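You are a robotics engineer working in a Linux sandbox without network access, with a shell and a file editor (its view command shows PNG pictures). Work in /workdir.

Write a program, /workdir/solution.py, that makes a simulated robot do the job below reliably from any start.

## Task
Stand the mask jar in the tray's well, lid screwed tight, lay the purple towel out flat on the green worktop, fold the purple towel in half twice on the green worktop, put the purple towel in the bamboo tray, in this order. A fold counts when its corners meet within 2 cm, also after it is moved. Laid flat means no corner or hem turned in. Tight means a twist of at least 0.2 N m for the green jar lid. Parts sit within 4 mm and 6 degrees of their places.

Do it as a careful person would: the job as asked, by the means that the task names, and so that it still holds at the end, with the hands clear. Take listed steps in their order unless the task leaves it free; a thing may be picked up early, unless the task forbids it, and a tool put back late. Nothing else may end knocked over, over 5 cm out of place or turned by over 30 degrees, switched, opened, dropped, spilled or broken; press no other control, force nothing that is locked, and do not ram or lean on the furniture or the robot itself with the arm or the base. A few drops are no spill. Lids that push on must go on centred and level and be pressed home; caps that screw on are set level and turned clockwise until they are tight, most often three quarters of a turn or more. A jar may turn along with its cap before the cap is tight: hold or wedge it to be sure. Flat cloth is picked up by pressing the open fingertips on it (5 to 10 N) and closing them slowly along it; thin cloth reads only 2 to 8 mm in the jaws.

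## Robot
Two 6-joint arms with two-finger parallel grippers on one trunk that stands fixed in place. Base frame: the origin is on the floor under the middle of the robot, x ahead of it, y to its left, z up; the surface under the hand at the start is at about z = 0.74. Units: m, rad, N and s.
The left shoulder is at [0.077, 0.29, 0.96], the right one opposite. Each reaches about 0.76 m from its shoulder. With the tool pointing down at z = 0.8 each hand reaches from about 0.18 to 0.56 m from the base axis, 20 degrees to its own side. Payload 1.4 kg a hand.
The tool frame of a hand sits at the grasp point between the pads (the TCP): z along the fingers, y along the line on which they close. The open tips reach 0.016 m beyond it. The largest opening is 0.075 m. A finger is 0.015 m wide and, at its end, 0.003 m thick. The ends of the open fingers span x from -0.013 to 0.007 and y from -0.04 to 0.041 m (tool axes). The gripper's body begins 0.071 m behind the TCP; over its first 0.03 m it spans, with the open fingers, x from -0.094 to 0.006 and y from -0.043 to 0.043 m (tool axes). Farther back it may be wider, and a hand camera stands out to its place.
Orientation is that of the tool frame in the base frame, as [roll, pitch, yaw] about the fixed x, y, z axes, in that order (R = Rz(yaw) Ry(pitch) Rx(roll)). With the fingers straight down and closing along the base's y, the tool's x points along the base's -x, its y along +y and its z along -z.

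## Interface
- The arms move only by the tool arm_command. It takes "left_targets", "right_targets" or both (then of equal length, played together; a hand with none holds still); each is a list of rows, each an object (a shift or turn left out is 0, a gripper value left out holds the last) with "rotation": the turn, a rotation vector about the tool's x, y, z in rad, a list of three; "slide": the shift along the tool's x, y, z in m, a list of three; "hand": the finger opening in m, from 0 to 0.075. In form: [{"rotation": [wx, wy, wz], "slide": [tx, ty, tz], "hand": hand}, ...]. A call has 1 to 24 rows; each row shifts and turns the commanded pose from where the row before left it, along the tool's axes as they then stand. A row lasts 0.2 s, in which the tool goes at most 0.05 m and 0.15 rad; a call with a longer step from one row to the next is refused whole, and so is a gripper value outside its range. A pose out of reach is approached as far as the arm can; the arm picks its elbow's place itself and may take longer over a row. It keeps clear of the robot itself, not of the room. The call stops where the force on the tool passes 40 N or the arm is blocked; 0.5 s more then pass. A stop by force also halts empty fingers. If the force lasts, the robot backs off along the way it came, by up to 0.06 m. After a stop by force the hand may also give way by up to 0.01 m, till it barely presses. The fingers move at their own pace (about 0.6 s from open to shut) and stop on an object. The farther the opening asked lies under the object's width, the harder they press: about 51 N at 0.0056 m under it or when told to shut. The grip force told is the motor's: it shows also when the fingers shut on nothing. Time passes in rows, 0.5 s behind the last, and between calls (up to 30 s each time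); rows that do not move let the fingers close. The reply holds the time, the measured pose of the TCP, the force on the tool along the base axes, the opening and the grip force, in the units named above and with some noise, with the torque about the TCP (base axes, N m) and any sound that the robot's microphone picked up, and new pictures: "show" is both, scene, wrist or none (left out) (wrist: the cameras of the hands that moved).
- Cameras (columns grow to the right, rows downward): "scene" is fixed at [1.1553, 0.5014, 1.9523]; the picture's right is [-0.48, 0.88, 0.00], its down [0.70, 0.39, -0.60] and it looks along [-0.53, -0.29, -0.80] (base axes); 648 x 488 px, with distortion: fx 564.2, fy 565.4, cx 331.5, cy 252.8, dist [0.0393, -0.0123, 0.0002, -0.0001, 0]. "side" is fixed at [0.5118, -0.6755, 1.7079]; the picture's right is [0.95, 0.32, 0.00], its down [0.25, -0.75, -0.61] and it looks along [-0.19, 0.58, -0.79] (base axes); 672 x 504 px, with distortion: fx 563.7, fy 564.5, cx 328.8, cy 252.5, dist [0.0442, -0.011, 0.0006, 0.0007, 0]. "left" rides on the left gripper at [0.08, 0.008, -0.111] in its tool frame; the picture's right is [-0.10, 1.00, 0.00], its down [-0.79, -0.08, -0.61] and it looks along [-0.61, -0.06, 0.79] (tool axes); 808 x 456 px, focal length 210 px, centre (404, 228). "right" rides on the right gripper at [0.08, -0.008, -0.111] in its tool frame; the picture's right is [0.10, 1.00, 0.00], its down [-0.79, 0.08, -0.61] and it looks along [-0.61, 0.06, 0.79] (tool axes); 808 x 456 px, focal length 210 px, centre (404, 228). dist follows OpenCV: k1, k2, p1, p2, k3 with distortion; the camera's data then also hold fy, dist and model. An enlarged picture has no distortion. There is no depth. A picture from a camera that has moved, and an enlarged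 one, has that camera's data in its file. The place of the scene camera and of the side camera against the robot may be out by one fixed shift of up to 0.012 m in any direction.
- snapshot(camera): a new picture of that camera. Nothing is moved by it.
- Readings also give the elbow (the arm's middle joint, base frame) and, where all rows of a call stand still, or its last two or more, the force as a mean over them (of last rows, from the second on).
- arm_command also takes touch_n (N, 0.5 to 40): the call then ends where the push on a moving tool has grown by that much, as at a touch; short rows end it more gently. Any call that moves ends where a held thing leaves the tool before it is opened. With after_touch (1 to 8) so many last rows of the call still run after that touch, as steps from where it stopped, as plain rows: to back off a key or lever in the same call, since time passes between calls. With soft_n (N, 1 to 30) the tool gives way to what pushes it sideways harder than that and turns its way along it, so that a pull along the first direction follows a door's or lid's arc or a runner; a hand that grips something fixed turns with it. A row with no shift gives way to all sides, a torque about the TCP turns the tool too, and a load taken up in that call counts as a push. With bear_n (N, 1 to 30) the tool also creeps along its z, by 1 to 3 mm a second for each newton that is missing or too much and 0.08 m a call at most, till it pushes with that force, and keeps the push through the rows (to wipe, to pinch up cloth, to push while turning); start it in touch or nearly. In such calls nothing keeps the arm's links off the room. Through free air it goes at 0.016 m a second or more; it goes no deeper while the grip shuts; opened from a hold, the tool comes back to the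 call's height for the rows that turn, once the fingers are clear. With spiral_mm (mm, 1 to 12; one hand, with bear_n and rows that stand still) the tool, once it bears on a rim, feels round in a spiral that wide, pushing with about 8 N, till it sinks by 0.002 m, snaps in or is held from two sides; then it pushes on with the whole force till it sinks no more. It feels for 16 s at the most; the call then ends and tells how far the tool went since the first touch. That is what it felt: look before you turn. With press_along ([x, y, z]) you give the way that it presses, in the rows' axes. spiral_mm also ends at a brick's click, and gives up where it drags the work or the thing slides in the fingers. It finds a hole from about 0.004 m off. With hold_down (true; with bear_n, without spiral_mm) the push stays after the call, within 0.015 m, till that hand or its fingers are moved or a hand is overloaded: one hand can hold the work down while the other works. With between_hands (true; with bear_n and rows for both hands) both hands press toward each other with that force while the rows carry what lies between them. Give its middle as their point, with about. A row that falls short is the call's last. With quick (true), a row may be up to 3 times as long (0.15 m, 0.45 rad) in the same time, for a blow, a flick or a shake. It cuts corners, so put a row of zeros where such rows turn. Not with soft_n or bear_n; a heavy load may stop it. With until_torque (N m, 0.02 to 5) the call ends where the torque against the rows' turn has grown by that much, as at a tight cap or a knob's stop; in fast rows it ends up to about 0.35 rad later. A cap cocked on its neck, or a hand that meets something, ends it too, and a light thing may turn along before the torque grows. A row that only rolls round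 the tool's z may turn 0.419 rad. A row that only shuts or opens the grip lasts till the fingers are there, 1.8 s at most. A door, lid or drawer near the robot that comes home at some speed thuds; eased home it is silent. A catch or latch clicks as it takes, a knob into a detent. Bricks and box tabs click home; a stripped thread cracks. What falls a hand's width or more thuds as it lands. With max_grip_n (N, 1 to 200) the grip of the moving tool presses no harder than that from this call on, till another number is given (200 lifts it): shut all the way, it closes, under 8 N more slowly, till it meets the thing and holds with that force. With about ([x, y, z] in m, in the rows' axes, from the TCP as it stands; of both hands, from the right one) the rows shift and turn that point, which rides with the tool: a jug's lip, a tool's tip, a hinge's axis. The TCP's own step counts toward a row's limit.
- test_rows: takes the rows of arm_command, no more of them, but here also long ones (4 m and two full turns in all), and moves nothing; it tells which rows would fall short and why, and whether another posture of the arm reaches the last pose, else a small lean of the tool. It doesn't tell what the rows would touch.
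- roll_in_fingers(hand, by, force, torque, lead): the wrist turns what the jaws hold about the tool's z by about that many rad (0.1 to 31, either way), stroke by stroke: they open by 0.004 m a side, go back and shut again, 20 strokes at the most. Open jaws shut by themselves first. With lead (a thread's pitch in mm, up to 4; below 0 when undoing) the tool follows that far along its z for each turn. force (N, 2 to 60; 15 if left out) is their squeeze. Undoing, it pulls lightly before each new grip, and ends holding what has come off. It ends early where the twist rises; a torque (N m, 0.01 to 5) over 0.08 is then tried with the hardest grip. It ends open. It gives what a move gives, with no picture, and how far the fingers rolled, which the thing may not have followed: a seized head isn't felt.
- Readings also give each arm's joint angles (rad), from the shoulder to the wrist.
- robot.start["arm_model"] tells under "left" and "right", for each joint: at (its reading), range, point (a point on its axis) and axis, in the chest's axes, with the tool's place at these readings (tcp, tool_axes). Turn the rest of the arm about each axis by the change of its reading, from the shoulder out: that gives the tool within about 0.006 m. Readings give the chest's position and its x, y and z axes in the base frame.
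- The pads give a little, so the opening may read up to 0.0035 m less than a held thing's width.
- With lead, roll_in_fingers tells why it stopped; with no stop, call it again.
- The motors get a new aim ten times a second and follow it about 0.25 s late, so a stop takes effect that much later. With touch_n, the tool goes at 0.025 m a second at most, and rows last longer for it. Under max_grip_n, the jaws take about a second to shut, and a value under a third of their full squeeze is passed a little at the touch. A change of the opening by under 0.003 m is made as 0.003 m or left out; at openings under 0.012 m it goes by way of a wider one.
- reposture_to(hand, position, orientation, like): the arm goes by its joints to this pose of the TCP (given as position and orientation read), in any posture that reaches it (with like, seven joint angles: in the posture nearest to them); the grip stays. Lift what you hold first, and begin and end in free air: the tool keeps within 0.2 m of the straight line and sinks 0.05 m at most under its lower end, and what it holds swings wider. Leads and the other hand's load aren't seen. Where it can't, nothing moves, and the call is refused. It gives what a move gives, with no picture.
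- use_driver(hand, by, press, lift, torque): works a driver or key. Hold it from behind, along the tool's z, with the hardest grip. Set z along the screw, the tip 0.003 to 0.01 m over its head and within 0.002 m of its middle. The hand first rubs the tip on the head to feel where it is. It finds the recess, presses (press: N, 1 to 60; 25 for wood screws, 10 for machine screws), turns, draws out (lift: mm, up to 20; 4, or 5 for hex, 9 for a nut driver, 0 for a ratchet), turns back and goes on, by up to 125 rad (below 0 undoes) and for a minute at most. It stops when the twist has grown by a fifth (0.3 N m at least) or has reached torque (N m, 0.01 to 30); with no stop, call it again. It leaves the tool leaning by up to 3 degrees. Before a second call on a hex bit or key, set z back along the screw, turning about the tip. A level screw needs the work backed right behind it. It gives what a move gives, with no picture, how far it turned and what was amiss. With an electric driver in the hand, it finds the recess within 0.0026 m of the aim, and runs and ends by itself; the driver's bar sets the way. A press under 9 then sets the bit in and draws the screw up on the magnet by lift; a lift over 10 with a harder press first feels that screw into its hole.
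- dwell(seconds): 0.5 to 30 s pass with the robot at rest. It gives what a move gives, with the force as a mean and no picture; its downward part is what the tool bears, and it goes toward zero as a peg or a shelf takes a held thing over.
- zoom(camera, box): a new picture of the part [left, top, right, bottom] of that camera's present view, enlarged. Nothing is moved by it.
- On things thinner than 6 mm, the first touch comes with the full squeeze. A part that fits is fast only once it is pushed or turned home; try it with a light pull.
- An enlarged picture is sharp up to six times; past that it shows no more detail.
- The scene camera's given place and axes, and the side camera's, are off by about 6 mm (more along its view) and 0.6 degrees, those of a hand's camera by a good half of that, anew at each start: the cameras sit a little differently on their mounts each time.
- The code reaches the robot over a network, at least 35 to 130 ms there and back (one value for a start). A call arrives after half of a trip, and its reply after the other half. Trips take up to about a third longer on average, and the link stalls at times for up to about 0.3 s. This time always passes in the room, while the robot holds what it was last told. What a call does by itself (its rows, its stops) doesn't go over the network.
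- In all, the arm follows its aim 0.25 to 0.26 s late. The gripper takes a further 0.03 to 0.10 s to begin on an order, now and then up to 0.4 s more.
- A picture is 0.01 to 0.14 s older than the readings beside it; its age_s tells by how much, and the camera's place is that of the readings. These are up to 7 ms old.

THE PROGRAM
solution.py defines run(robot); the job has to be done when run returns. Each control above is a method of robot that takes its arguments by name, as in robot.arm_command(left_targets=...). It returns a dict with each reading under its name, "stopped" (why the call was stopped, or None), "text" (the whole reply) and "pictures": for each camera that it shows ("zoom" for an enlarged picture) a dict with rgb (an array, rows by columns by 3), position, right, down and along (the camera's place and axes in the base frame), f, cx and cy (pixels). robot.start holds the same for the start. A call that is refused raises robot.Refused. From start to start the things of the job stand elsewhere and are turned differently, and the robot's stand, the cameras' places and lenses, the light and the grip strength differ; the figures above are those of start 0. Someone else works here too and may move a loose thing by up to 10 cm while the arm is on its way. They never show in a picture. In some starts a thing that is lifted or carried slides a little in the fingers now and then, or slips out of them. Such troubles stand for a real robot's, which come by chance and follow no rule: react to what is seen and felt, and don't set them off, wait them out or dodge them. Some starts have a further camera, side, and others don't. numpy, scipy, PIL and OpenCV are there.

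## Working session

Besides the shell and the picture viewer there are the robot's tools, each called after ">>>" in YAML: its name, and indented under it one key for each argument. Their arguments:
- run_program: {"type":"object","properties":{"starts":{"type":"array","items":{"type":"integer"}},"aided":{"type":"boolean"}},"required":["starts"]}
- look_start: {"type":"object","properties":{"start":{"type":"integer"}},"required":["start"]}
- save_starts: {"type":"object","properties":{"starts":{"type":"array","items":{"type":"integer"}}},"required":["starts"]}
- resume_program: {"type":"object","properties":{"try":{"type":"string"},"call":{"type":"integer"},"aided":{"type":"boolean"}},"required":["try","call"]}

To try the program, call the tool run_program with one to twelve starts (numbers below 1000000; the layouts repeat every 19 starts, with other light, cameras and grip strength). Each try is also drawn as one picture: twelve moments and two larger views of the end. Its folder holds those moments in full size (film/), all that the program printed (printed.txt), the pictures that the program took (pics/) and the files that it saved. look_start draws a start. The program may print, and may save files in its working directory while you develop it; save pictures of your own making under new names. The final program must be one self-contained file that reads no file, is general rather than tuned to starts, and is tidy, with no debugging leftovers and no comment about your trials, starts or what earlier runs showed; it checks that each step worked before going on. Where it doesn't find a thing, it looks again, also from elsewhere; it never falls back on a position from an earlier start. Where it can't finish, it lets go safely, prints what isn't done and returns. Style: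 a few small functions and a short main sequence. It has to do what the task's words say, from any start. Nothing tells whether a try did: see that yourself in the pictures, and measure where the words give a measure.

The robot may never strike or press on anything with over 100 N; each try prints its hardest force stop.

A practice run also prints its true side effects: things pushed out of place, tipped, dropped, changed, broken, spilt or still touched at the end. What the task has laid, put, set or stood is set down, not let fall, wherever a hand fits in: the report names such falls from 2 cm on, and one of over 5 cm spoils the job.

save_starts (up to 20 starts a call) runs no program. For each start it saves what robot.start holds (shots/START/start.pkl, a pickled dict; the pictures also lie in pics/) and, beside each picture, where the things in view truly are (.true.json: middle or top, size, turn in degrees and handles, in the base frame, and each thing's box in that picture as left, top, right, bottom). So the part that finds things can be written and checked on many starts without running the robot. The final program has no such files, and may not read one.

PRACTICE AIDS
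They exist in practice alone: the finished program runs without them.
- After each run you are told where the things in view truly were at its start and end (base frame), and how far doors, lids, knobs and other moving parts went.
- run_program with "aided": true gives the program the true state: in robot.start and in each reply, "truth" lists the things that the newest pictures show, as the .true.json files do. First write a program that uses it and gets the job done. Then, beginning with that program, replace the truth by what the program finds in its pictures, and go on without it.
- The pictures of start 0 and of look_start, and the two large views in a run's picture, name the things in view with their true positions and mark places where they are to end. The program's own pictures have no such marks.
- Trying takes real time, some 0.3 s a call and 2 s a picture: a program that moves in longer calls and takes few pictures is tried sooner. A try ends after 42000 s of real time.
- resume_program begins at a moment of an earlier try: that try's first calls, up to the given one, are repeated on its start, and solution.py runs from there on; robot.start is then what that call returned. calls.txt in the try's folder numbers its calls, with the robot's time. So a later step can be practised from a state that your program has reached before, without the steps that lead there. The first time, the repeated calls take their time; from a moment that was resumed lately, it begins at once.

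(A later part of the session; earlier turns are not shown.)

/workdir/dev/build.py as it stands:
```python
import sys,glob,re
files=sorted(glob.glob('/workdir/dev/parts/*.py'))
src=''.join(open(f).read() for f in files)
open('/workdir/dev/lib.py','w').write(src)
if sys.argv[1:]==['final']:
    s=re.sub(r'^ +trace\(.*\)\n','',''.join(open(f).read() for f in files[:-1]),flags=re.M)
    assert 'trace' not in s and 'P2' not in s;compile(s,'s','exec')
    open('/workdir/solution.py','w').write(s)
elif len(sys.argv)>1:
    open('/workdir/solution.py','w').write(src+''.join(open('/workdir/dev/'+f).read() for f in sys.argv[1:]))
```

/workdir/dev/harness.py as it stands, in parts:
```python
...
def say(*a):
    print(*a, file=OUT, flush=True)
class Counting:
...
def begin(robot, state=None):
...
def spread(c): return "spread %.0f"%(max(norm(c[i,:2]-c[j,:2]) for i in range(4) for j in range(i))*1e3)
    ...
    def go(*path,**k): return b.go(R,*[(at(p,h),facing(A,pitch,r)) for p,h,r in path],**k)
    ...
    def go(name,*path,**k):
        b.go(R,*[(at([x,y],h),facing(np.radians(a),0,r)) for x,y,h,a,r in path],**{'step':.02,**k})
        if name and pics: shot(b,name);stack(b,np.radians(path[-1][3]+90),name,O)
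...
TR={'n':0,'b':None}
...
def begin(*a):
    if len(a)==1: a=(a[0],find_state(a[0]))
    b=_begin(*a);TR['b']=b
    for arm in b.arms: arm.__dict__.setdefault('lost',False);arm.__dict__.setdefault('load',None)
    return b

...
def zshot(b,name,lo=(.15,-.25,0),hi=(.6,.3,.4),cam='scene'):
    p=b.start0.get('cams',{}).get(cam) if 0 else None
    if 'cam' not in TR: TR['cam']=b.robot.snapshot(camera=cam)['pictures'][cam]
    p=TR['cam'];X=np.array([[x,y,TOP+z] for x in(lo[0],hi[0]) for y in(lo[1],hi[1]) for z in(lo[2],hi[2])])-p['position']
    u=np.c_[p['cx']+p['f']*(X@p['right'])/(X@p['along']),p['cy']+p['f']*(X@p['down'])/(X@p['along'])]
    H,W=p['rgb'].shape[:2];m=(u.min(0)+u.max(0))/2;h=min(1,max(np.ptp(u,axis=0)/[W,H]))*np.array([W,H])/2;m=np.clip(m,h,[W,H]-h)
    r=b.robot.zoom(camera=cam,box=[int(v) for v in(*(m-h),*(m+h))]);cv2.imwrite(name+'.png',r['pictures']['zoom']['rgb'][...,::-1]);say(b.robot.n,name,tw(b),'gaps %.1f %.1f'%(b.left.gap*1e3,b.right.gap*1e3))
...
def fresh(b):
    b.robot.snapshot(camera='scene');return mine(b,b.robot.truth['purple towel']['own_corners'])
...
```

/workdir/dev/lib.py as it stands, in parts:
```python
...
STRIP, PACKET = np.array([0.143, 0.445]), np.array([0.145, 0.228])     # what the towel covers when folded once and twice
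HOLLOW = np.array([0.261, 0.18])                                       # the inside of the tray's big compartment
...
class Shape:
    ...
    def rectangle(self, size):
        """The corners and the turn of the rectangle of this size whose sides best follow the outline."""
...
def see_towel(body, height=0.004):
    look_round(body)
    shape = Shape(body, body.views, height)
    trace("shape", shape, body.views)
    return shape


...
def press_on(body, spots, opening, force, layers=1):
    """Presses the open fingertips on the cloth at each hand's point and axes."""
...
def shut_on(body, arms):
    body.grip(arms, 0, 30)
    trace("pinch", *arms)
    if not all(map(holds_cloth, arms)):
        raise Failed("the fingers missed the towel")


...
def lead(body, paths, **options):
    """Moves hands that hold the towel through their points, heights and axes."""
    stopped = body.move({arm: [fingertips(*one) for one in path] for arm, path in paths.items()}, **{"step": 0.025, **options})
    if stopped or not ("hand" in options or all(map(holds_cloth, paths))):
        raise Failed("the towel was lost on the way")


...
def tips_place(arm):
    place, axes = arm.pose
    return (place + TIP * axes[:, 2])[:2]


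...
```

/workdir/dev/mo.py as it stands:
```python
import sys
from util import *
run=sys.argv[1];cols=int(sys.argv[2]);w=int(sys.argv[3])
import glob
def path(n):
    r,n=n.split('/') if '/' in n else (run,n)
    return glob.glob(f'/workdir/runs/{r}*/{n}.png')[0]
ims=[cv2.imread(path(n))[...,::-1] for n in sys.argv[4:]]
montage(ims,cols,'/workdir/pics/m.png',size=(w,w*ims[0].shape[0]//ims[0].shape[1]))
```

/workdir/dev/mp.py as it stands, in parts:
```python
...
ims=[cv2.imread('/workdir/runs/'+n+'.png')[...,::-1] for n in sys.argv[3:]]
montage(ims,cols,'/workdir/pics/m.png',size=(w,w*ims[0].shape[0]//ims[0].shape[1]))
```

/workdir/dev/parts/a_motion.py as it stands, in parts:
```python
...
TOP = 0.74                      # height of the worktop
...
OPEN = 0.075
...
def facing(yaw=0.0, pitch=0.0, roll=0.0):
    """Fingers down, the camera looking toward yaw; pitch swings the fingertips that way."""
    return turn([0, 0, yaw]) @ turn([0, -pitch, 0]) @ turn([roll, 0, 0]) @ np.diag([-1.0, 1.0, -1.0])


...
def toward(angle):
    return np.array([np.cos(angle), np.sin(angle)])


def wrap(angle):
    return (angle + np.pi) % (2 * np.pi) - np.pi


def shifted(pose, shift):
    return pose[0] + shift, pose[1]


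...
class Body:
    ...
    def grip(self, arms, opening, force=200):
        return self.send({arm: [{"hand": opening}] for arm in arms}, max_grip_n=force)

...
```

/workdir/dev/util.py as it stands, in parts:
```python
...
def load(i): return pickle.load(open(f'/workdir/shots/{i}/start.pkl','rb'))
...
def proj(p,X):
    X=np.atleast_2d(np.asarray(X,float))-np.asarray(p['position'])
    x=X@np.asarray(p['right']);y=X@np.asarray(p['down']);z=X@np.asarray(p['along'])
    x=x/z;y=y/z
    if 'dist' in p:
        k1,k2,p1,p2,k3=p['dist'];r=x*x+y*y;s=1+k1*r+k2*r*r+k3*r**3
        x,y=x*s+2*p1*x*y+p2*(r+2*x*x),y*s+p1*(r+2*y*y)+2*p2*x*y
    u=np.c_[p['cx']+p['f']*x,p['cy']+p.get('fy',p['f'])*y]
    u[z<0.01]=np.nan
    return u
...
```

View /workdir/runs/121_start311/film.png

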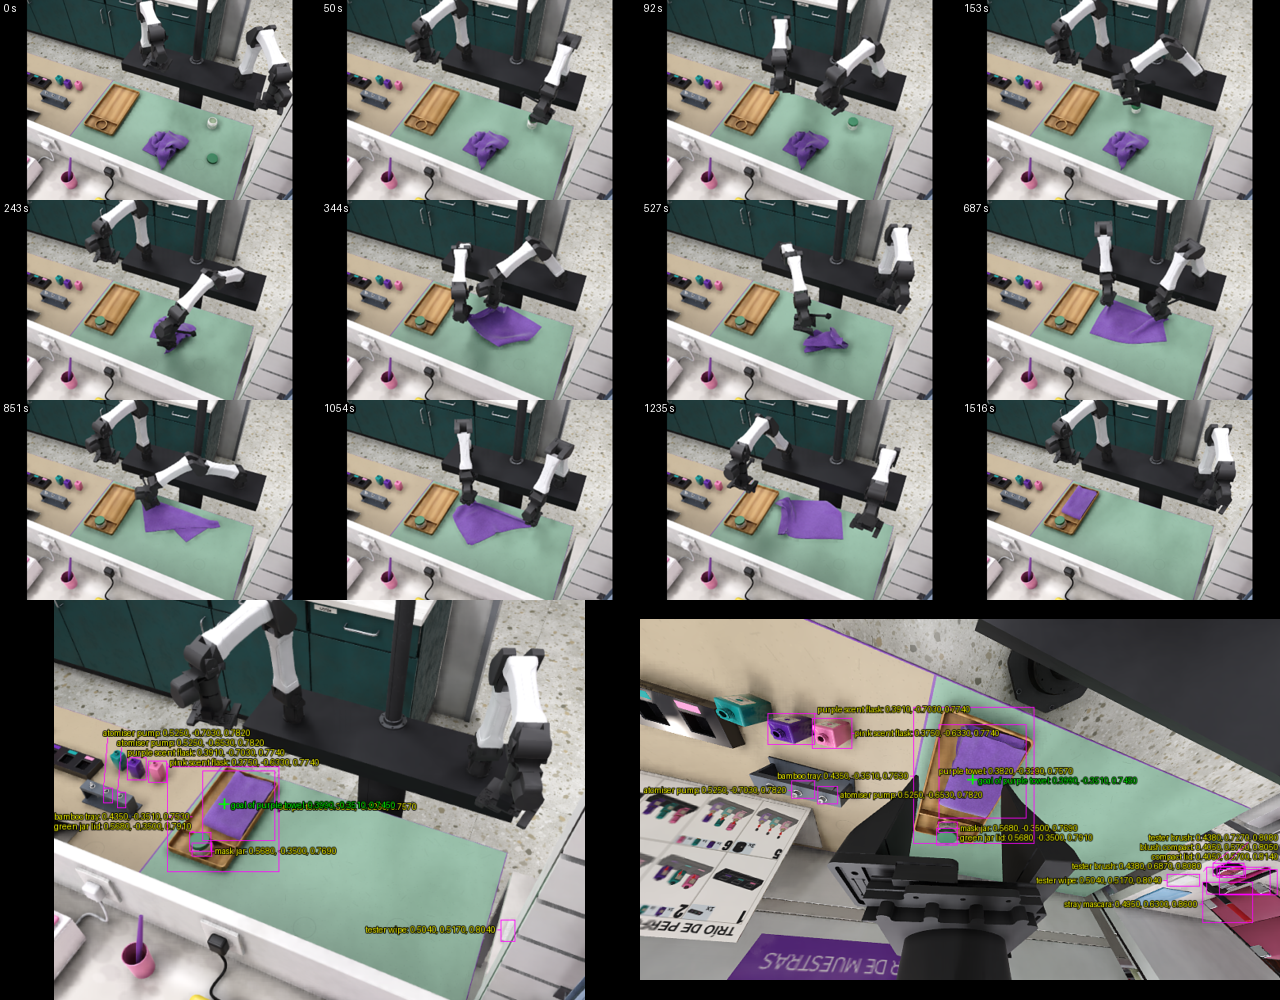

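View /workdir/runs/121_start301/film.png

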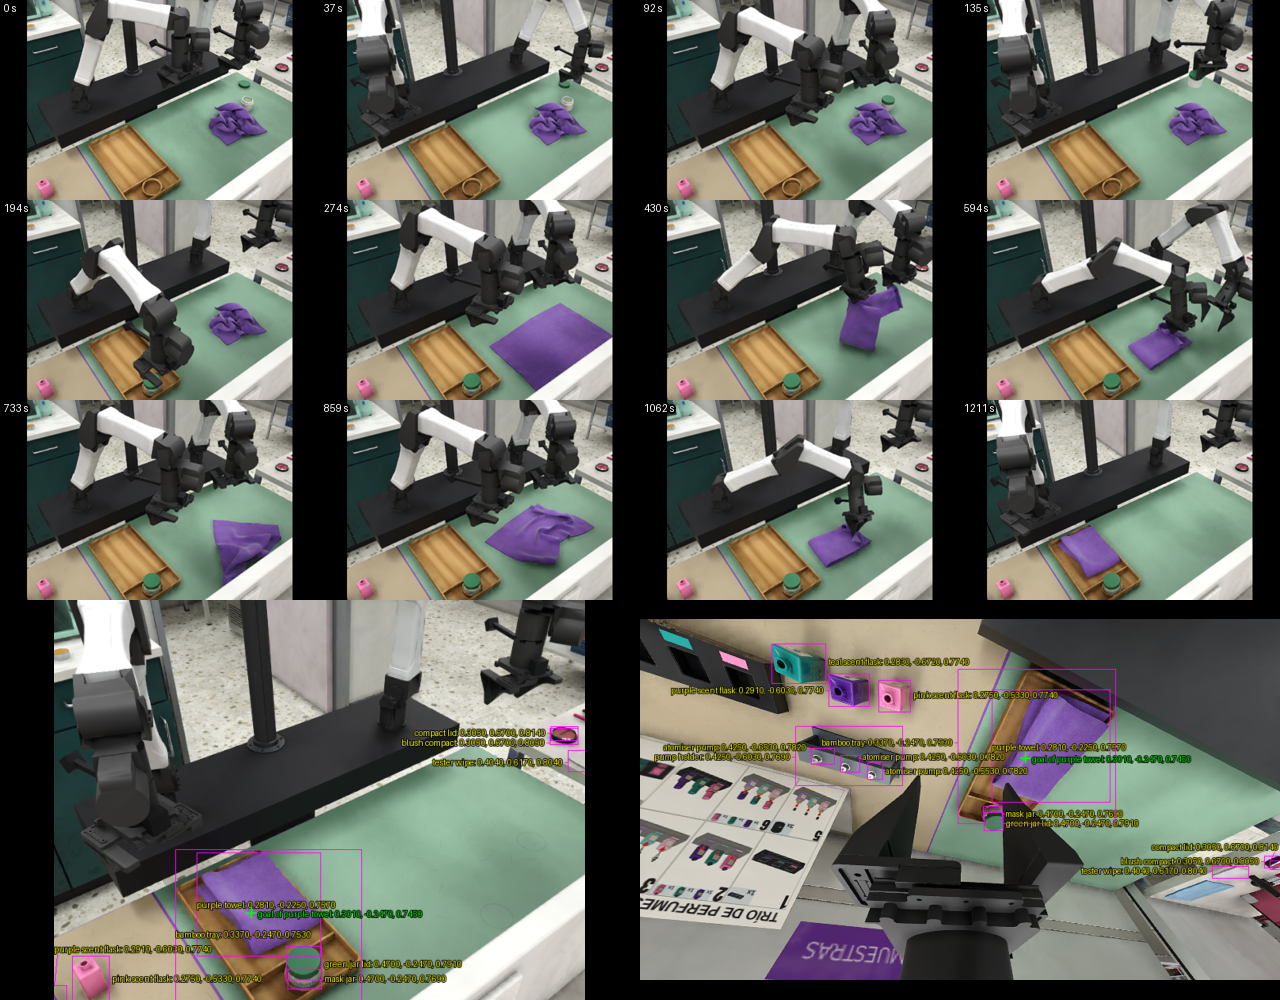

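```bash
cd /workdir/dev; cat lay2.py; python3 lay2.py 120 | cut -c1-250
```

```text
from lay import *
f=lambda v:'(%3d,%3d)'%tuple(v[:2])
for c in parse(sys.argv[1]):
    if 'SQ' in c:
        print(c['d'][9:],c['n'],end=' ')
        for k in('F2','IN','SQ','SQ2'):
            if k not in c: continue
            p=c[k];d=p[1:]-p[0]
            if k=='F2': d=np.c_[-d[:,1],d[:,0]]
            print('|',*map(f,d),'%2d'%spread(p),end=' ')
        print()
212 479 | ( -6,  4) ( -9,  0) ( -3, -2)  9 | ( -5,  1) (-10,  2) (  2, 10) 14 | ( -4,  1) ( -9,  1) (  3,  2) 12 | ( -5,  1) ( -7,  1) (  4,  4) 11 
213 609 | ( -6,  4) ( -8,  2) (  2, -1) 10 | ( -6,  1) ( -8,  1) (  8,  5) 16 | ( -6,  0) ( -8,  0) (  8,  3) 16 | ( -5,  1) ( -6,  1) (  3,  3)  9 
214 322 | ( -4,  7) ( -4,  9) (  7,  5) 11 | ( -6,  3) ( -8,  9) (  5, 11) 13 | ( -5,  1) ( -6,  2) ( 10,  8) 17 | ( -4,  1) ( -4,  2) (  2,  6)  7 
214 541 | ( -4,  2) ( -4,  3) ( -3, -1)  5 | ( -4, -4) ( -5, -3) (  5,  1) 10 | ( -5, -1) ( -6,  0) (  4,  1) 10 | ( -6, -2) ( -6, -1) (  3,  0)  9 
215 320 | (  1, 15) (  5, 18) ( 13,  7) 18 | ( -1, -8) ( -2, -3) (  8,-12) 14 | ( -2, -8) ( -1, -3) ( 11,-10) 14 | ( -2, -7) ( -2, -3) (  8,-11) 13 
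215 936 | ( -7, -4) (-15,  0) ( -4, -7) 15 | (-10,-13) (-19, -8) ( -3, -4) 20 | ( -9, -6) (-18, -1) ( -1,  3) 18 | ( -9, -7) (-17, -2) ( -2,  3) 17 
216 365 | ( -3, 14) ( -4, 16) (  5, 10) 16 | ( -3, -2) ( -5,  4) (  7, 11) 16 | ( -4, -2) ( -5,  2) (  8,  2) 13 | ( -2, -2) ( -2,  1) (  8,  1) 10 
217 525 | (  3,  5) (  4,  4) ( 10,  6) 11 | (  0, -5) ( -1, -3) (  6,  5) 11 | (  0, -5) ( -1, -3) (  8,  4) 12 | ( -1, -5) ( -1, -3) (  7,  3) 11 
219 183 | ( -4,  8) ( -6,  3) (  4, -1) 12 | ( -5,  0) ( -8,-12) (  4,  3) 19 | ( -4,  0) ( -8,-13) (  7,  1) 20 | ( -5, -1) ( -5,-13) (  4,  0) 15 
219 602 | ( -8,  7) (-13,  2) ( -1,  5) 13 | ( -5, -2) (-12, -6) (  2,  1) 15 | ( -5,  0) (-12, -3) (  3,  2) 15 | ( -6,  0) (-11, -3) (  0,  2) 12 
220 376 | ( -2, 12) ( -7, 10) (  4,  9) 12 | ( -2,  2) ( -8,  1) (  9, 10) 19 | ( -3,  2) ( -8,  0) (  9,  4) 17 | ( -2,  2) ( -3,  0) (  7,  4) 10 
221 555 | ( -6,  2) ( -9, -1) ( -6, -8) 10 | ( -5, -8) ( -9, -9) ( -3,-10) 12 | ( -4, -2) ( -9, -3) (  0, -2)  9 | ( -8,  0) ( -9, -2) ( -6, -1)  9 
222 815 | ( -7,  2) (-16,  2) ( -8, -1) 16 | ( -7, -4) (-16, -5) ( -2,  1) 16 | ( -8, -1) (-16, -2) (  0,  5) 17 | ( -8,  0) (-15, -1) ( -3,  5) 15 
223 213 | ( -3,  4) ( -5, 10) (  6, 11) 12 | ( -3,  0) ( -7, 10) (  9, 19) 22 | ( -3,  0) ( -7,  9) (  9, 11) 16 | ( -3, -1) ( -2,  8) (  7, 12) 16 
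223 656 | ( -4,  7) ( -6, 16) (  1, 14) 17 | ( -4,  7) ( -7, 20) (  7, 27) 27 | ( -4,  7) ( -6, 13) (  8, 13) 15 | ( -5,  7) ( -4, 12) (  7, 12) 13 
```

```bash
cd /workdir/runs; python3 - <<'EOF'
import glob,re,os
for d in sorted(glob.glob('121_*')):
    L=[l.split() for l in open(d+'/calls.txt')]
    s=''.join({'arm_command':'a','snapshot':'s','zoom':'z','test_rows':'t','reposture_to':'r'}.get(l[-1],'?') for l in L if l[0].isdigit())
    ks=[m.end() for m in re.finditer('aszaszasz',s)]
    print(d,len(s),ks,s[ks[-1]:] if ks else '')
EOF
cd ../dev; python3 f1.py 120 | cut -c1-200 | tail -40
```

```text
121_start300 991 [565, 812, 945] aaaaaaaaaaaaaaaaaaaaaaaaaaaaaaaaaaaaaaaaszszaa
121_start301 678 [384, 632] aaaaaaaaaaaaaaaaaaaaaaaaaaaaaaaaaaaaaaaaszszaa
121_start302 348 [302] aaaaaaaaaaaaaaaaaaaaaaaaaaaaaaaaaaaaaaaaszszaa
121_start303 752 [315, 706] aaaaaaaaaaaaaaaaaaaaaaaaaaaaaaaaaaaaaaaaszszaa
121_start304 848 [308, 802] aaaaaaaaaaaaaaaaaaaaaaaaaaaaaaaaaaaaaaaaszszaa
121_start305 514 [] 
121_start306 810 [327, 560, 764] aaaaaaaaaaaaaaaaaaaaaaaaaaaaaaaaaaaaaaaaszszaa
121_start307 547 [] 
121_start308 345 [299] aaaaaaaaaaaaaaaaaaaaaaaaaaaaaaaaaaaaaaaaszszaa
121_start309 320 [274] aaaaaaaaaaaaaaaaaaaaaaaaaaaaaaaaaaaaaaaaszszaa
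121_start310 343 [297] aaaaaaaaaaaaaaaaaaaaaaaaaaaaaaaaaaaaaaaaszszaa
121_start311 793 [740] aaaaaaaaaaaaaaaaaaaaaaaaaaaaaaaaaaaaaaaaaaaaaaaszszaa
side idx width gap cr1 bh1 cr2 bh2 c1 slid | step1 xyz | landed xyz | final xyz
[[  0   2 274   4 135  45 134  39 131   2 -63  -8  59 -36  -7  43  -3   6   4]
 [  0   1 275   3 153  27 138  15 131   7 -59  -3  57 -16  -8  40   0   6   6]
 [  0   2 274   3 155  27 138  16 131   0 -57   5  50 -10   5  35   2   5   7]
 [  0   2 271  10 137  42 134  37 131   0 -54 -13  70 -32 -10  55   3   5   6]
 [  0   2 275   3 154  27 136  18 131   3 -55   0  57 -14   2  39   4   4   7]
 [  0   1 275   3 138  40 134  35 131   5 -54  -3  57 -28  -4  41   5   4   4]
 [  0   2 271   4 148  27 135  21 131   3 -58  -3  61 -16  -3  44   5   5   5]
 [  0   1 275   4 136  43 136  34 131   2 -53  -2  52 -30  -3  36   6   2  10]
 [  0   0 275   4 138  39 136  32 131   4 -56  -1  44 -30  -1  29   7   3  13]
 [  0   0 273   4 139  38 137  28 131   0 -55  -3  48 -24  -1  32   9   1  16]
 [  0   2 272   5 141  34 136  26 131   4 -58   5  42 -23   3  26  13  -1  17]
 [  0   0 275   4 141  35 137  25 131   7 -57   4  45 -23   4  29  14   1  18]
 [  0   2 274   4 147  27 137  16 131  12 -61  -1  55 -15  -2  39  15  -5   4]
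 [  0   2 272   4 143  32 136  23 131   9 -61   0  45 -22  -3  29  17  -4  13]
 [  0   2 270   4 144  30 136  22 131   3 -55   4  38 -17   4  22  18   1  17]
 [  0   2 275   4 144  30 136  21 131   6 -60   4  45 -18   4  30  21   2  14]]
[  0.    1.4 273.5   4.  143.   34.2 135.7  26.2 131.    4.6 -57.2   0.9  50.5 -23.4   0.3  34.7   8.4   2.2   9.5]
[0.  0.8 1.8 1.3 5.8 6.  1.2 7.2 0.  3.9 2.3 5.3 7.7 6.4 5.1 7.5 6.4 3.9 4.7]
[ 1.9  0.9  0.6 -0.8 -1.9  2.2 -2.2  nan  0.7 -1.4  3.9 -4.2  3.3  4.2 -4.1 10.  -5.8  3.3]
[  1.    1.6 273.2   4.2 138.2  45.5 135.5  42.3 134.5  -0.2 -55.   17.9  48.7 -36.2  17.6  33.1   8.4  13.5   9.3]
[0.  0.8 3.1 0.6 3.7 6.1 3.  8.4 0.  0.8 2.1 4.3 6.8 9.4 3.7 6.7 3.1 3.3 4.8]
[-2.2  1.2  0.5  1.4 -1.5 -3.5 -0.1  nan -1.6  1.5 -0.8 -0.9  0.3  1.  -1.1 10.   5.4 -1.4]
numpy/lib/_function_base_impl.py:3065: RuntimeWarning: invalid value encountered in divide
  c /= stddev[:, None]
numpy/lib/_function_base_impl.py:3066: RuntimeWarning: invalid value encountered in divide
  c /= stddev[None, :]
```

```bash
cd /workdir/dev; cat > tv.py <<'EOF'
import sys,glob,json
from util import *
# top-down warps of the right-hand views during stowing (uncalibrated), one row per start
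rows=[]
for s,tx,ty in [(301,.301,-.248),(303,.301,-.298),(308,.401,-.348),(311,.401,-.348),(302,.301,-.298)]:
    d=f'/workdir/runs/121_start{s}/pics/'
    fs=sorted(glob.glob(d+'*_right.png'),key=lambda f:int(f.split('/')[-1].split('_')[0]))
    fs=[f for f in fs if glob.glob(f.replace('right','left'))]
    k=int(sys.argv[1]);n=6 if s==311 else 5
    sel=[fs[-3*(n-1-i)+k] for i in range(n-2)]
    ims=[]
    for f in sel:
        j=json.load(open(f[:-3]+'json'));I=cv2.imread(f)[...,::-1]
        X,Y=np.meshgrid(tx+np.arange(-.17,.17,.0008),ty+np.arange(.13,-.11,-.0008))
        P=np.dstack([X,Y,0*X+.765])-j['position']
        z=P@j['along'];u=j['cx']+j['f']*(P@j['right'])/z;v=j['cy']+j['f']*(P@j['down'])/z
        ims.append(cv2.remap(I,u.astype('f'),v.astype('f'),cv2.INTER_CUBIC))
    while len(ims)<4: ims.append(0*ims[0])
    rows.append(np.hstack(ims))
cv2.imwrite('/workdir/pics/m.png',np.vstack(rows)[...,::-1])
EOF
python3 tv.py 0
```

```text
(no output)
```

View /workdir/pics/m.png

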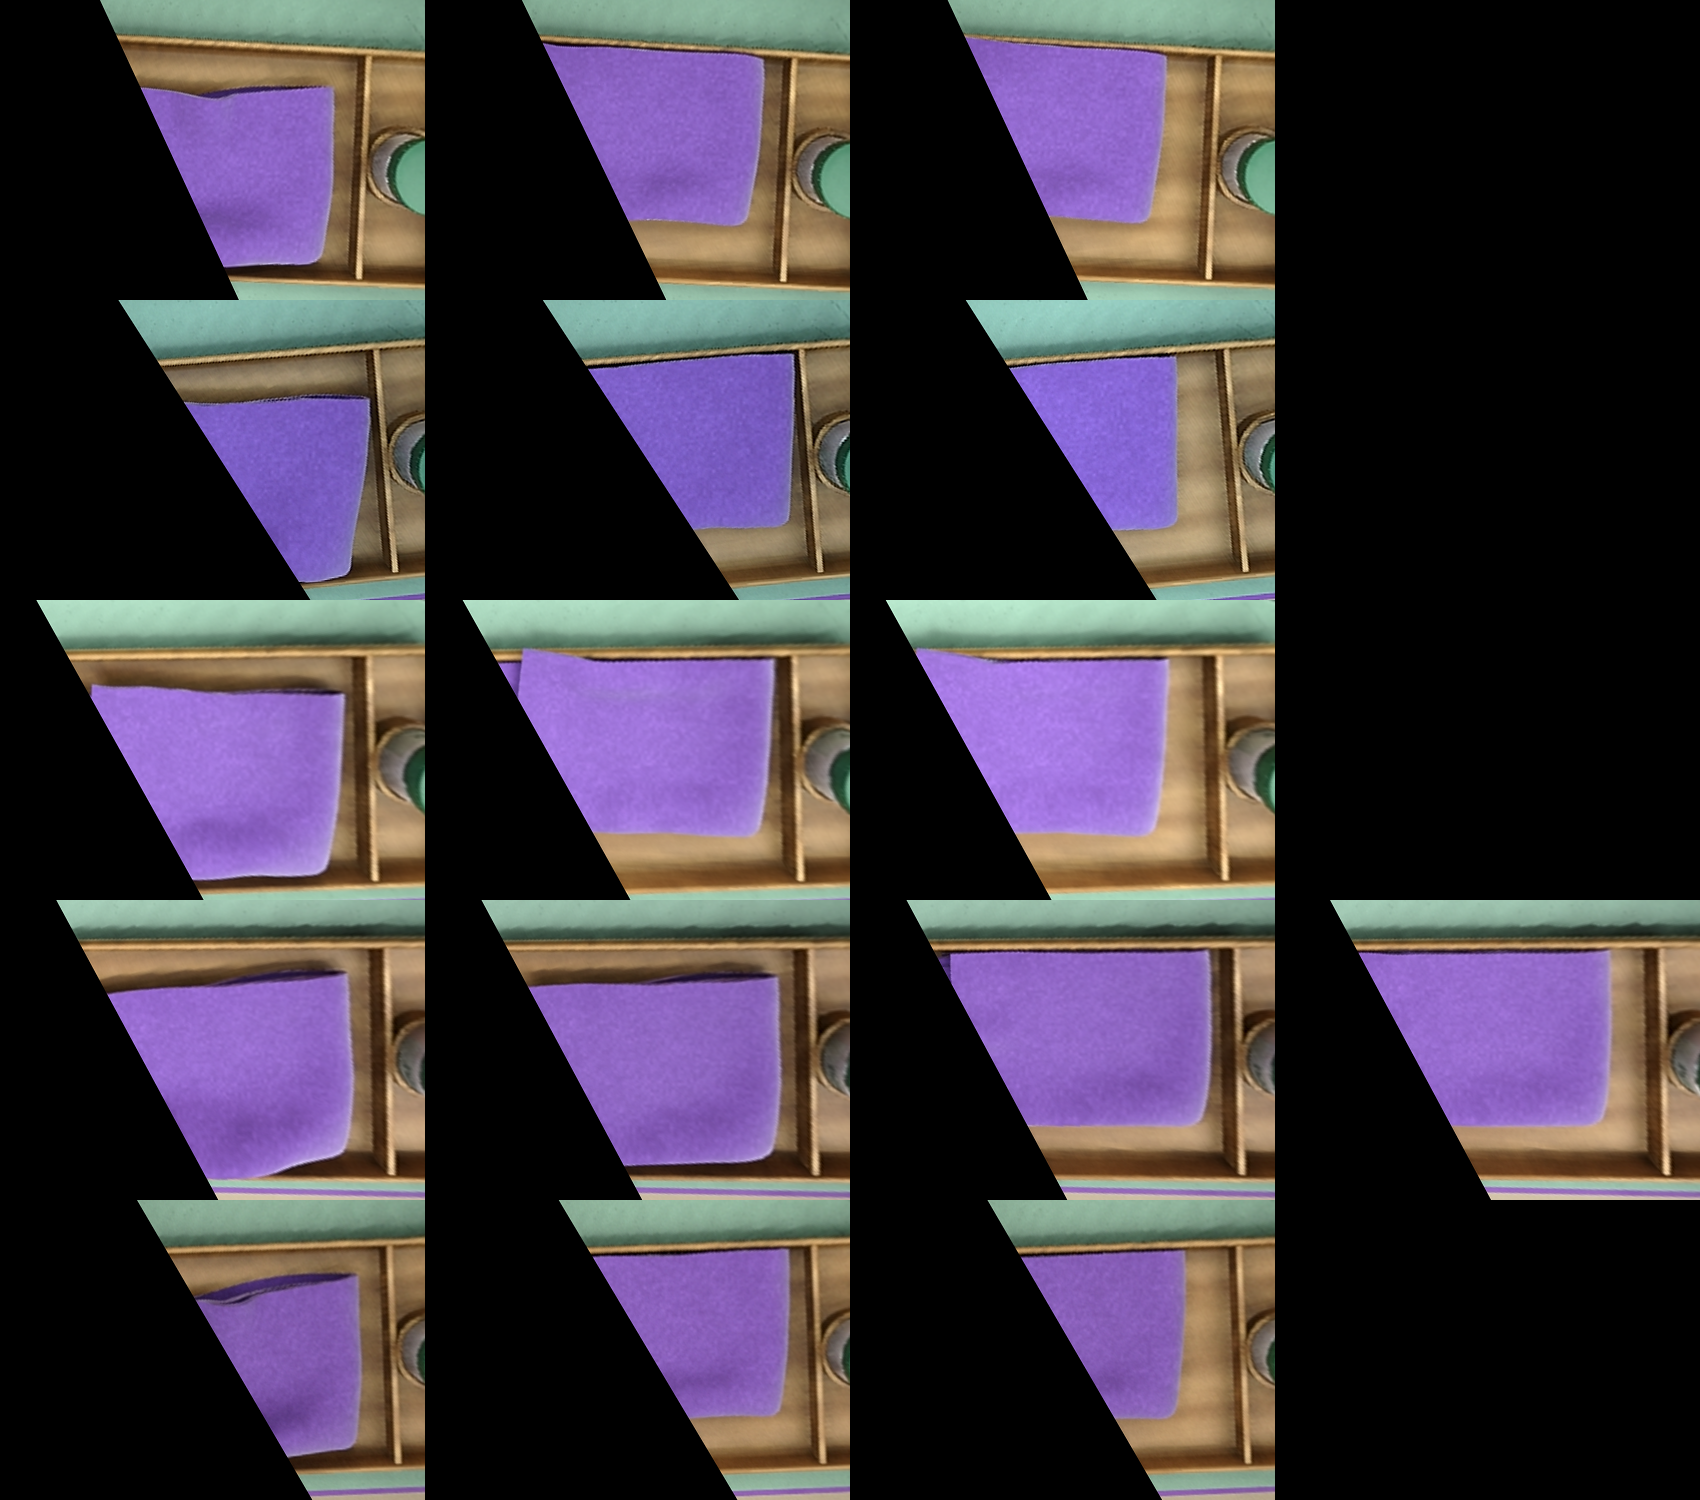

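```bash
cd /workdir/dev; sed -i 's/np.arange(-.17,.17,.0008),ty+np.arange(.13,-.11,-.0008)/np.arange(-.16,.04,.0006),ty+np.arange(.12,-.0,-.0006)/' tv.py; python3 tv.py 2
```

```text
(no output)
```

View /workdir/pics/m.png

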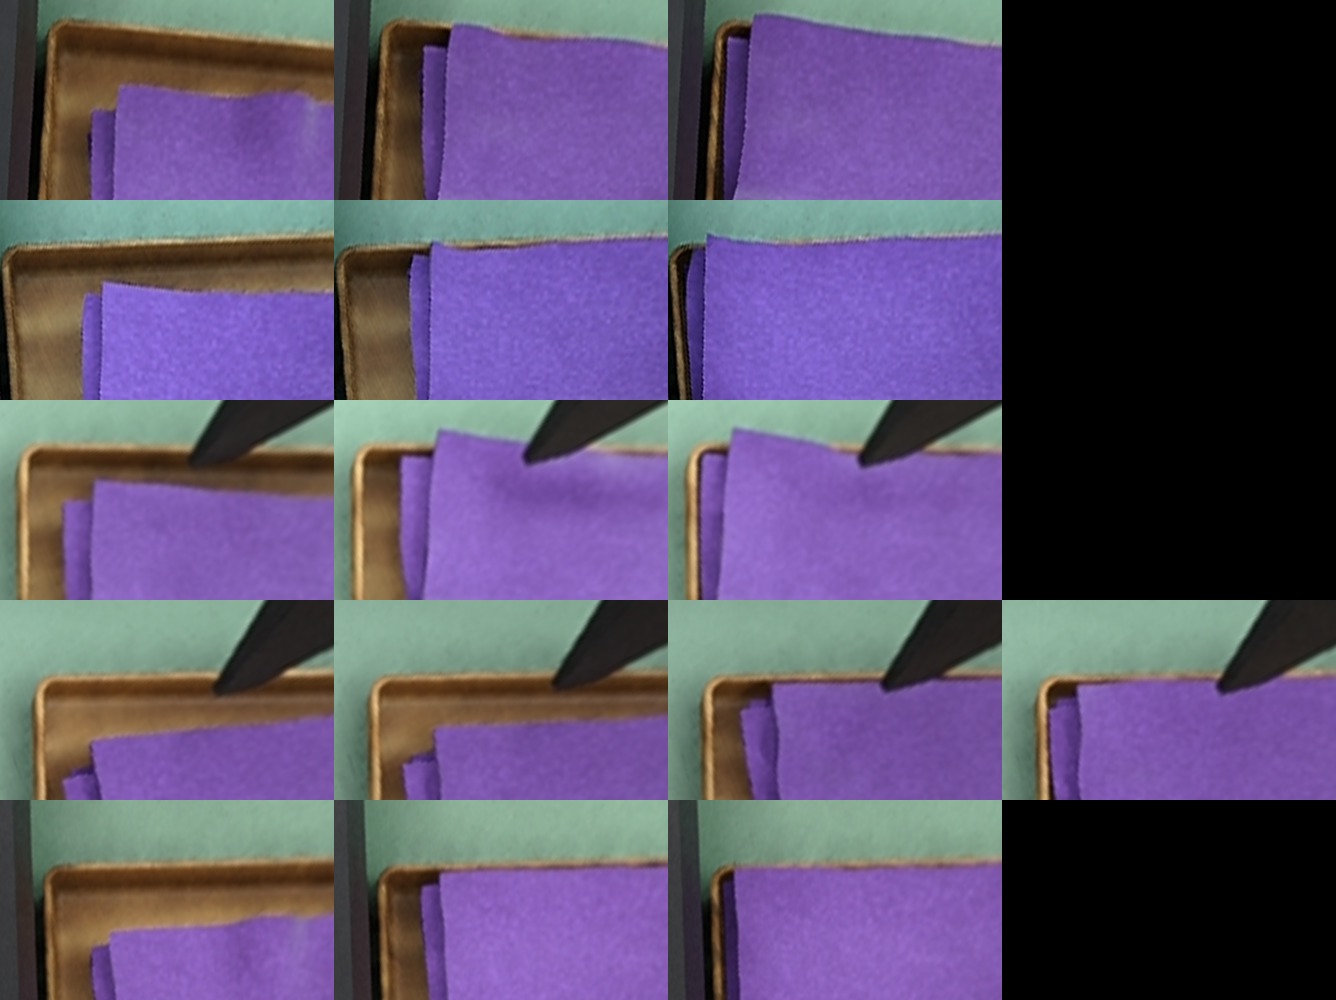

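```bash
cd /workdir/runs; ls 120_start223/state* | tr '\n' ' '; grep -n "LAY" -A6 120_start223/dev.txt | cut -c1-200 | sed -n 8,50p; ls 120_start219/state* 120_start220/state* | sed 's/.*start//' | tr '\n' ' '; grep -n "trace" ../dev/parts/f_fold.py | tail -12
```

```text
120_start223/state_133.pkl 120_start223/state_156.pkl 120_start223/state_159.pkl 120_start223/state_166.pkl 120_start223/state_185.pkl 120_start223/state_213.pkl 120_start223/state_254.pkl 120_start223/state_302.pkl 120_start223/state_310.pkl 120_start223/state_320.pkl 120_start223/state_327.pkl 120_start223/state_340.pkl 120_start223/state_349.pkl 120_start223/state_356.pkl 120_start223/state_382.pkl 120_start223/state_389.pkl 120_start223/state_407.pkl 120_start223/state_427.pkl 120_start223/state_468.pkl 120_start223/state_548.pkl 120_start223/state_559.pkl 120_start223/state_574.pkl 120_start223/state_593.pkl 120_start223/state_600.pkl 120_start223/state_615.pkl 120_start223/state_622.pkl 120_start223/state_636.pkl 120_start223/state_656.pkl 120_start223/state_697.pkl 120_start223/state_71.pkl 120_start223/state_745.pkl 120_start223/state_753.pkl 120_start223/state_763.pkl 120_start223/state_770.pkl 120_start223/state_9.pkl --
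94:299 LAY F2 [[491, 21, 3], [495, 24, 9], [501, 26, 15], [502, 15, 22]]
95-298 four [5, 12, 17, 25] [[1.0, 0.0], [-0.0, -0.0], [0.0, -0.0], [-0.0, 0.0]]
96-299 meet 0.01179 0.01036 0.001428 0.75
97-302 shape 0.275 [[501 26 15] [502 15 22] [491 21 3] [495 24 9]] open 0.27 top 31
98-302 stow [-39.5 299. ] [150.3 230.8] 1.57
99-310 shape 0.274 [[317 -39 15] [327 -39 22] [321 -48 3] [319 -45 9]] open 0.27 top 31
100-310 stow [-11.  228.5] [155.4 224. ] 0.03491
--
103:317 LAY IN [[310, -310, 8], [307, -310, 14], [303, -300, 20], [319, -291, 26]]
104-320 shape 0.258 [[303 -300 20] [319 -291 26] [310 -310 8] [307 -310 14]] open 0.25 top 52
105-320 stow [-17.5   1. ] [151.8 223.7] -0.10
106-327 shape 0.229 [[305 -266 20] [321 -264 27] [312 -275 8] [309 -275 14]] open 0.26 top 39
107-327 stow [-14. -17.] [136.5 228. ] 0.03491
108-327 TOWEL DONE True 1 1
109:328 LAY SQ [[312, -275, 8], [309, -275, 14], [305, -266, 20], [321, -264, 27]]
110-gap 18.999999523162835
111:335 LAY SQ2 [[291, -272, 8], [288, -273, 14], [289, -264, 20], [298, -260, 30]]
112-tray [0. 0.]
113-337 e335 [[289 -264 20] [298 -260 30] [291 -272 8] [288 -273 14]] open 0.26 top 37 gaps 74.9 74.9
114-340 shape 0.196 [[289 -264 20] [298 -260 30] [291 -272 8] [288 -273 14]] open 0.26 top 37
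115-343 pinch r [326 -326 32] [-0.0 0.0 -0.0] Fz 7.0 gap 6.5
116-349 shape 0.355 [[347 119 4] [349 150 3] [463 -47 4] [305 -46 5]] open 0.36 top 46
117-349 edge 0.20 -0.23 -1.00 -0.24
--
163:465 LAY F1 [[475, 271, 4], [481, 273, 14], [477, -152, 15], [472, -163, 4]]
164-468 shape 0.508 [[481 273 14] [475 271 4] [472 -163 4] [477 -152 15]] open 0.52 top 20
165-471 corner r [ 468. -161.] seen-true [(2, -3.9, 2.1), (3, -9.0, -8.9)]
166-474 pinch r [418 -148 19] [0.16 0.15 -0.01] Fz 8.2 gap 6.5
167-477 corner r [490.  17.] seen-true [(0, -2.0, 0.8), (1, 5.0, 1.8)]
168-481 landed [5.7 2.2] [430.3 -33. ]
169-484 pinch r [432 -21 42] [0.35 -0.49 -0.08] Fz -0.6 gap 5.0
--
177:513 LAY F2 [[481, 15, 3], [488, 17, 8], [501, 9, 14], [501, 4, 20]]
178-512 four [5, 11, 17, 22] [[1.0, 0.0], [-0.0, 0.0], [-1.0, -0.0], [0.0, -0.0]]
179-513 meet 0.02244 0.01346 0.00115 0.75
180-518 pinch r [465 -8 32] [0.01 0.02 -0.79] Fz 7.2 gap 0.0
181-522 pinch r [465 -6 31] [0.01 0.03 -0.79] Fz 7.2 gap 4.3
182-524 shot [[468 20 8] [464 17 3] [367 -173 75] [352 -167 63]] open 0.31 top 104
183-527 pinch l [462 -9 23] [0.07 -0.07 -0.79] Fz 6.0 gap 3.2
--
248:694 LAY F1 [[475, 255, 3], [482, 258, 16], [481, -168, 17], [474, -182, 3]]
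249-697 shape 0.506 [[475 255 3] [482 258 16] [481 -168 17] [474 -182 3]] open 0.52 top 21
219/state_125.pkl 219/state_149.pkl 219/state_152.pkl 219/state_158.pkl 219/state_165.pkl 219/state_183.pkl 219/state_224.pkl 219/state_272.pkl 219/state_280.pkl 219/state_290.pkl 219/state_297.pkl 219/state_304.pkl 219/state_311.pkl 219/state_324.pkl 219/state_333.pkl 219/state_340.pkl 219/state_358.pkl 219/state_365.pkl 219/state_386.pkl 219/state_393.pkl 219/state_410.pkl 219/state_432.pkl 219/state_473.pkl 219/state_557.pkl 219/state_568.pkl 219/state_584.pkl 219/state_602.pkl 219/state_63.pkl 219/state_643.pkl 219/state_691.pkl 219/state_699.pkl 219/state_709.pkl 219/state_716.pkl 219/state_723.pkl 219/state_9.pkl 220/state_155.pkl 220/state_177.pkl 220/state_180.pkl 220/state_187.pkl 220/state_206.pkl 220/state_217.pkl 220/state_242.pkl 220/state_249.pkl 220/state_269.pkl 220/state_288.pkl 220/state_302.pkl 220/state_322.pkl 220/state_329.pkl 220/state_346.pkl 220/state_376.pkl 220/state_417.pkl 220/state_465.pkl 220/state_473.pkl 220/state_483.pkl 220/state_490.pkl 220/state_73.pkl 220/state_9.pkl 220/state_92.pkl 148:    trace("creases2", corner)
152:    trace("stack", "FOLD2")
170:    trace("four", views, point, tips[levels], levels)
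178:    trace("meet", apart, np.ptp(corners[:, 1]), flaws[1:].sum(), spare)
188:    trace("shot")
206:    trace("stack", "SHOVED")
217:    trace("drawn", arm)
220:    trace("stack", "END")
239:    trace("stow", over, shape.size(), swing)
264:        trace("REDO", shape.size())
275:        trace("FLAT")
296:            trace("FAILED", mishap)
```

```bash
cd /workdir/dev; cat > bench.py <<'EOF'
def order(b):
    TR['ord']=np.argsort(fresh(b)[:,2])
def rel(b,tag,pic=False):
    c=fresh(b)[TR['ord']];t=b.tray;d=(c[:,:2]-t.hollow)@np.c_[t.along,t.left]-HOLLOW/2*[-1,1];f=lambda v:'(%3.0f,%3.0f)'%tuple(v*1e3)
    h=(tips_place(b.right)-t.hollow)@np.c_[t.along,t.left]-HOLLOW/2*[-1,1]
    say('%4d %-9s'%(b.robot.n,tag),'bot',f(d[0]),'|',*[f(e-d[0]) for e in d[1:]],'t-3',f(d[3]-d[2]),'z',np.round((c[:,2]-TOP)*1e3).astype(int).tolist(),spread(c),'hand',f(h),'F',b.right.reply['right_wrist_force'],'gap %.1f'%(b.right.gap*1e3))
    if pic: m=c.mean(0);zs(b,f'q{b.robot.n}',(m[0]-.03,m[1]-.16,0),(m[0]+.22,m[1]+.03,.09))
    return c
def zs(b,*a,**k):
    global say
    s=say;say=lambda *a:None
    try: zshot(b,*a,**k)
    finally: say=s
def run(robot):
    import traceback
    b=begin(robot);b.searching=False;b.views=[]
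    try: exp(b)
    except Exception: say(traceback.format_exc())
EOF
cat > exp80.py <<'EOF'
def exp(body):
    order(body);rel(body,'start')
    shape=see_towel(body,.015);tray,(corners,angle)=body.tray,shape.rectangle(PACKET);middle=corners.mean(0)
    body.closed += wrap(2 * (angle - body.closed)) / 2
    arm, tray, angle = body.right, body.tray, body.closed + np.pi / 2
    point = middle + (PACKET[0] / 2 - 0.021) * toward(body.closed) - 0.03 * toward(angle)
    press_on(body, {arm: (point, facing(angle, 0, 0.15))}, OPEN, 12, layers=2);rel(body,'pressed',1)
    shut_on(body,[arm]);rel(body,'shut',1)
    goal, axes = tray.hollow - 0.018 * tray.along, facing(tray.angle - 0.12)
    way = ((0.16, 0.06), (0.12, 0.073), (0.06, 0.077), (0.02, 0.07), (-0.032, 0.035))
    for k,one in enumerate([(point, 0.025, facing(angle)), *((goal + by * tray.left, height, axes) for by, height in way)]):
        lead(body, {arm: [one]}, step=0.02, rest=1);rel(body,f'way{k}',1)
    body.grip([arm], OPEN);rel(body,'open')
    body.go(arm, *(shifted(arm.aimed, [*(-0.03 * tray.left), height]) for height in (0.012, 0.08)), step=0.015);rel(body,'IN',1)
    see_towel(body,.015)
EOF
python3 build.py harness.py bench.py exp80.py
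```

```text
(no output)
```

>>> resume_program:
  try: "120_start223"
  call: 310
  aided: true

```text
start 223: the program ran to its end; ended at 553 s after 39 calls; force stops 0; side effects: none; picture: runs/122_start223/film.png
truly, at the start (base frame, m): mask jar middle [0.506, 0.336, 0.764], turned 11.0 degrees; green jar lid middle [0.432, 0.227, 0.747], turned -24.0 degrees; purple towel middle [0.466, 0.062, 0.762], its own corners [[0.374, 0.005, 0.743], [0.54, -0.039, 0.743], [0.602, 0.11, 0.743], [0.375, 0.006, 0.769]], 27% lying open; green worktop top [0.535, -0.012, 0.74], turned -90.0 degrees; tray top [0.401, -0.348, 0.745], turned -90.0 degrees; bamboo tray middle [0.437, -0.348, 0.753], turned -90.0 degrees
truly, at the end (base frame, m): mask jar middle [0.571, -0.347, 0.769], turned 175.0 degrees; green jar lid middle [0.571, -0.347, 0.791], turned -4.0 degrees; purple towel middle [0.399, -0.355, 0.757], its own corners [[0.295, -0.285, 0.76], [0.308, -0.277, 0.766], [0.304, -0.29, 0.748], [0.299, -0.293, 0.754]], 27% lying open; green worktop top [0.535, -0.012, 0.74], turned -90.0 degrees; tray top [0.401, -0.347, 0.745], turned -90.0 degrees; compact lid middle [0.405, 0.57, 0.814], turned to -0.0 degrees (shut 0.0, open 115.0); blush compact middle [0.405, 0.57, 0.805], turned -90.0 degrees; bamboo tray middle [0.438, -0.347, 0.753], turned -90.0 degrees; tester wipe middle [0.504, 0.517, 0.804], its own corners [[0.473, 0.55, 0.803], [0.475, 0.49, 0.803], [0.535, 0.484, 0.803], [0.533, 0.544, 0.803]], 100% lying open; pink scent flask middle [0.375, -0.633, 0.774], turned -85.0 degrees; stray mascara middle [0.495, 0.63, 0.86], turned 0.0 degrees; tester brush middle [0.438, 0.687, 0.808], turned 86.0 degrees; purple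 scent flask middle [0.391, -0.703, 0.774], turned -87.0 degrees; tester brush middle [0.438, 0.727, 0.808], turned 86.0 degrees; atomiser pump middle [0.525, -0.653, 0.782], turned -90.0 degrees; atomiser pump middle [0.525, -0.703, 0.782], turned -90.0 degrees
truly, parts that move: compact lid turns from 0 (shut) to 115 (open) degrees: -0 at the start, -0 to -0 on the way, -0 at the end
```

```bash
cd /workdir/runs/122_start223; cat dev.txt; cd ../../dev; python3 mo.py 122 3 520 $(cd ../runs/122_start223; ls q*.png | sed 's/.png//')
```

```text
from /workdir/runs/120_start223/state_310.pkl
 312 start     bot ( 39,214) | ( -2,  3) ( -4,  9) (  6,  9) t-3 ( 10, -0) z [3, 9, 15, 22] spread 11 hand (  1,-147) F [3.1, -0.4, 1.9] gap 74.9
315 shape 0.275 [[317 -39 15] [327 -39 22] [321 -48 3] [319 -45 9]] open 0.27 top 31
 318 pressed   bot ( 39,214) | ( -2,  3) ( -4,  9) (  6,  9) t-3 ( 10, -0) z [3, 9, 15, 22] spread 11 hand (110,100) F [0.4, -0.2, 9.0] gap 74.9
321 pinch r [392 -153 22] [0.01 0.22 -0.05] Fz 10.4 gap 15.8
 322 shut      bot ( 37,202) | ( -3,  3) ( -4,  9) (  6,  9) t-3 ( 10, -0) z [3, 9, 15, 21] spread 11 hand (111,113) F [-3.8, 0.2, 10.4] gap 15.8
 325 way0      bot ( 30,177) | ( -2,  3) ( -4,  9) (  5, 11) t-3 (  9,  2) z [3, 9, 15, 22] spread 12 hand (108,101) F [-2.3, -0.8, -0.3] gap 13.7
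 328 way1      bot ( 37,135) | ( -3,  3) ( -6, 11) (  3, 15) t-3 (  9,  4) z [3, 9, 15, 20] spread 15 hand (112, 72) F [-0.6, 0.1, -0.6] gap 13.7
 331 way2      bot ( 40, 83) | ( -3,  4) ( -6, 12) (  2, 17) t-3 (  8,  5) z [3, 8, 14, 18] spread 17 hand (114, 33) F [1.7, 0.1, -0.7] gap 13.7
 334 way3      bot ( 45, 41) | ( -2,  3) ( -4, 12) (  8, 17) t-3 ( 12,  5) z [3, 8, 10, 13] spread 19 hand (115,-27) F [-2.1, 0.1, -1.2] gap 13.7
 337 way4      bot ( 39,-14) | ( -5, -3) (-11,  5) (  2, 16) t-3 ( 13, 11) z [8, 13, 19, 29] spread 20 hand (115,-68) F [0.0, -0.2, 0.0] gap 13.7
 340 way5      bot ( 40,-32) | ( -5, -3) (-10,  5) (  4, 13) t-3 ( 14,  8) z [8, 14, 20, 26] spread 18 hand (112,-119) F [-2.3, 0.6, -0.5] gap 13.7
 343 open      bot ( 38,-32) | ( -5, -3) ( -9,  5) (  4, 13) t-3 ( 13,  8) z [8, 14, 20, 26] spread 18 hand (113,-120) F [-0.5, 0.2, 0.1] gap 74.9
 345 IN        bot ( 38,-32) | ( -5, -3) ( -9,  5) (  4, 13) t-3 ( 13,  8) z [8, 14, 20, 26] spread 18 hand (111,-151) F [-3.9, 1.1, -0.9] gap 74.9
349 shape 0.276 [[310 -289 20] [323 -281 26] [319 -294 8] [314 -297 14]] open 0.27 top 42
```

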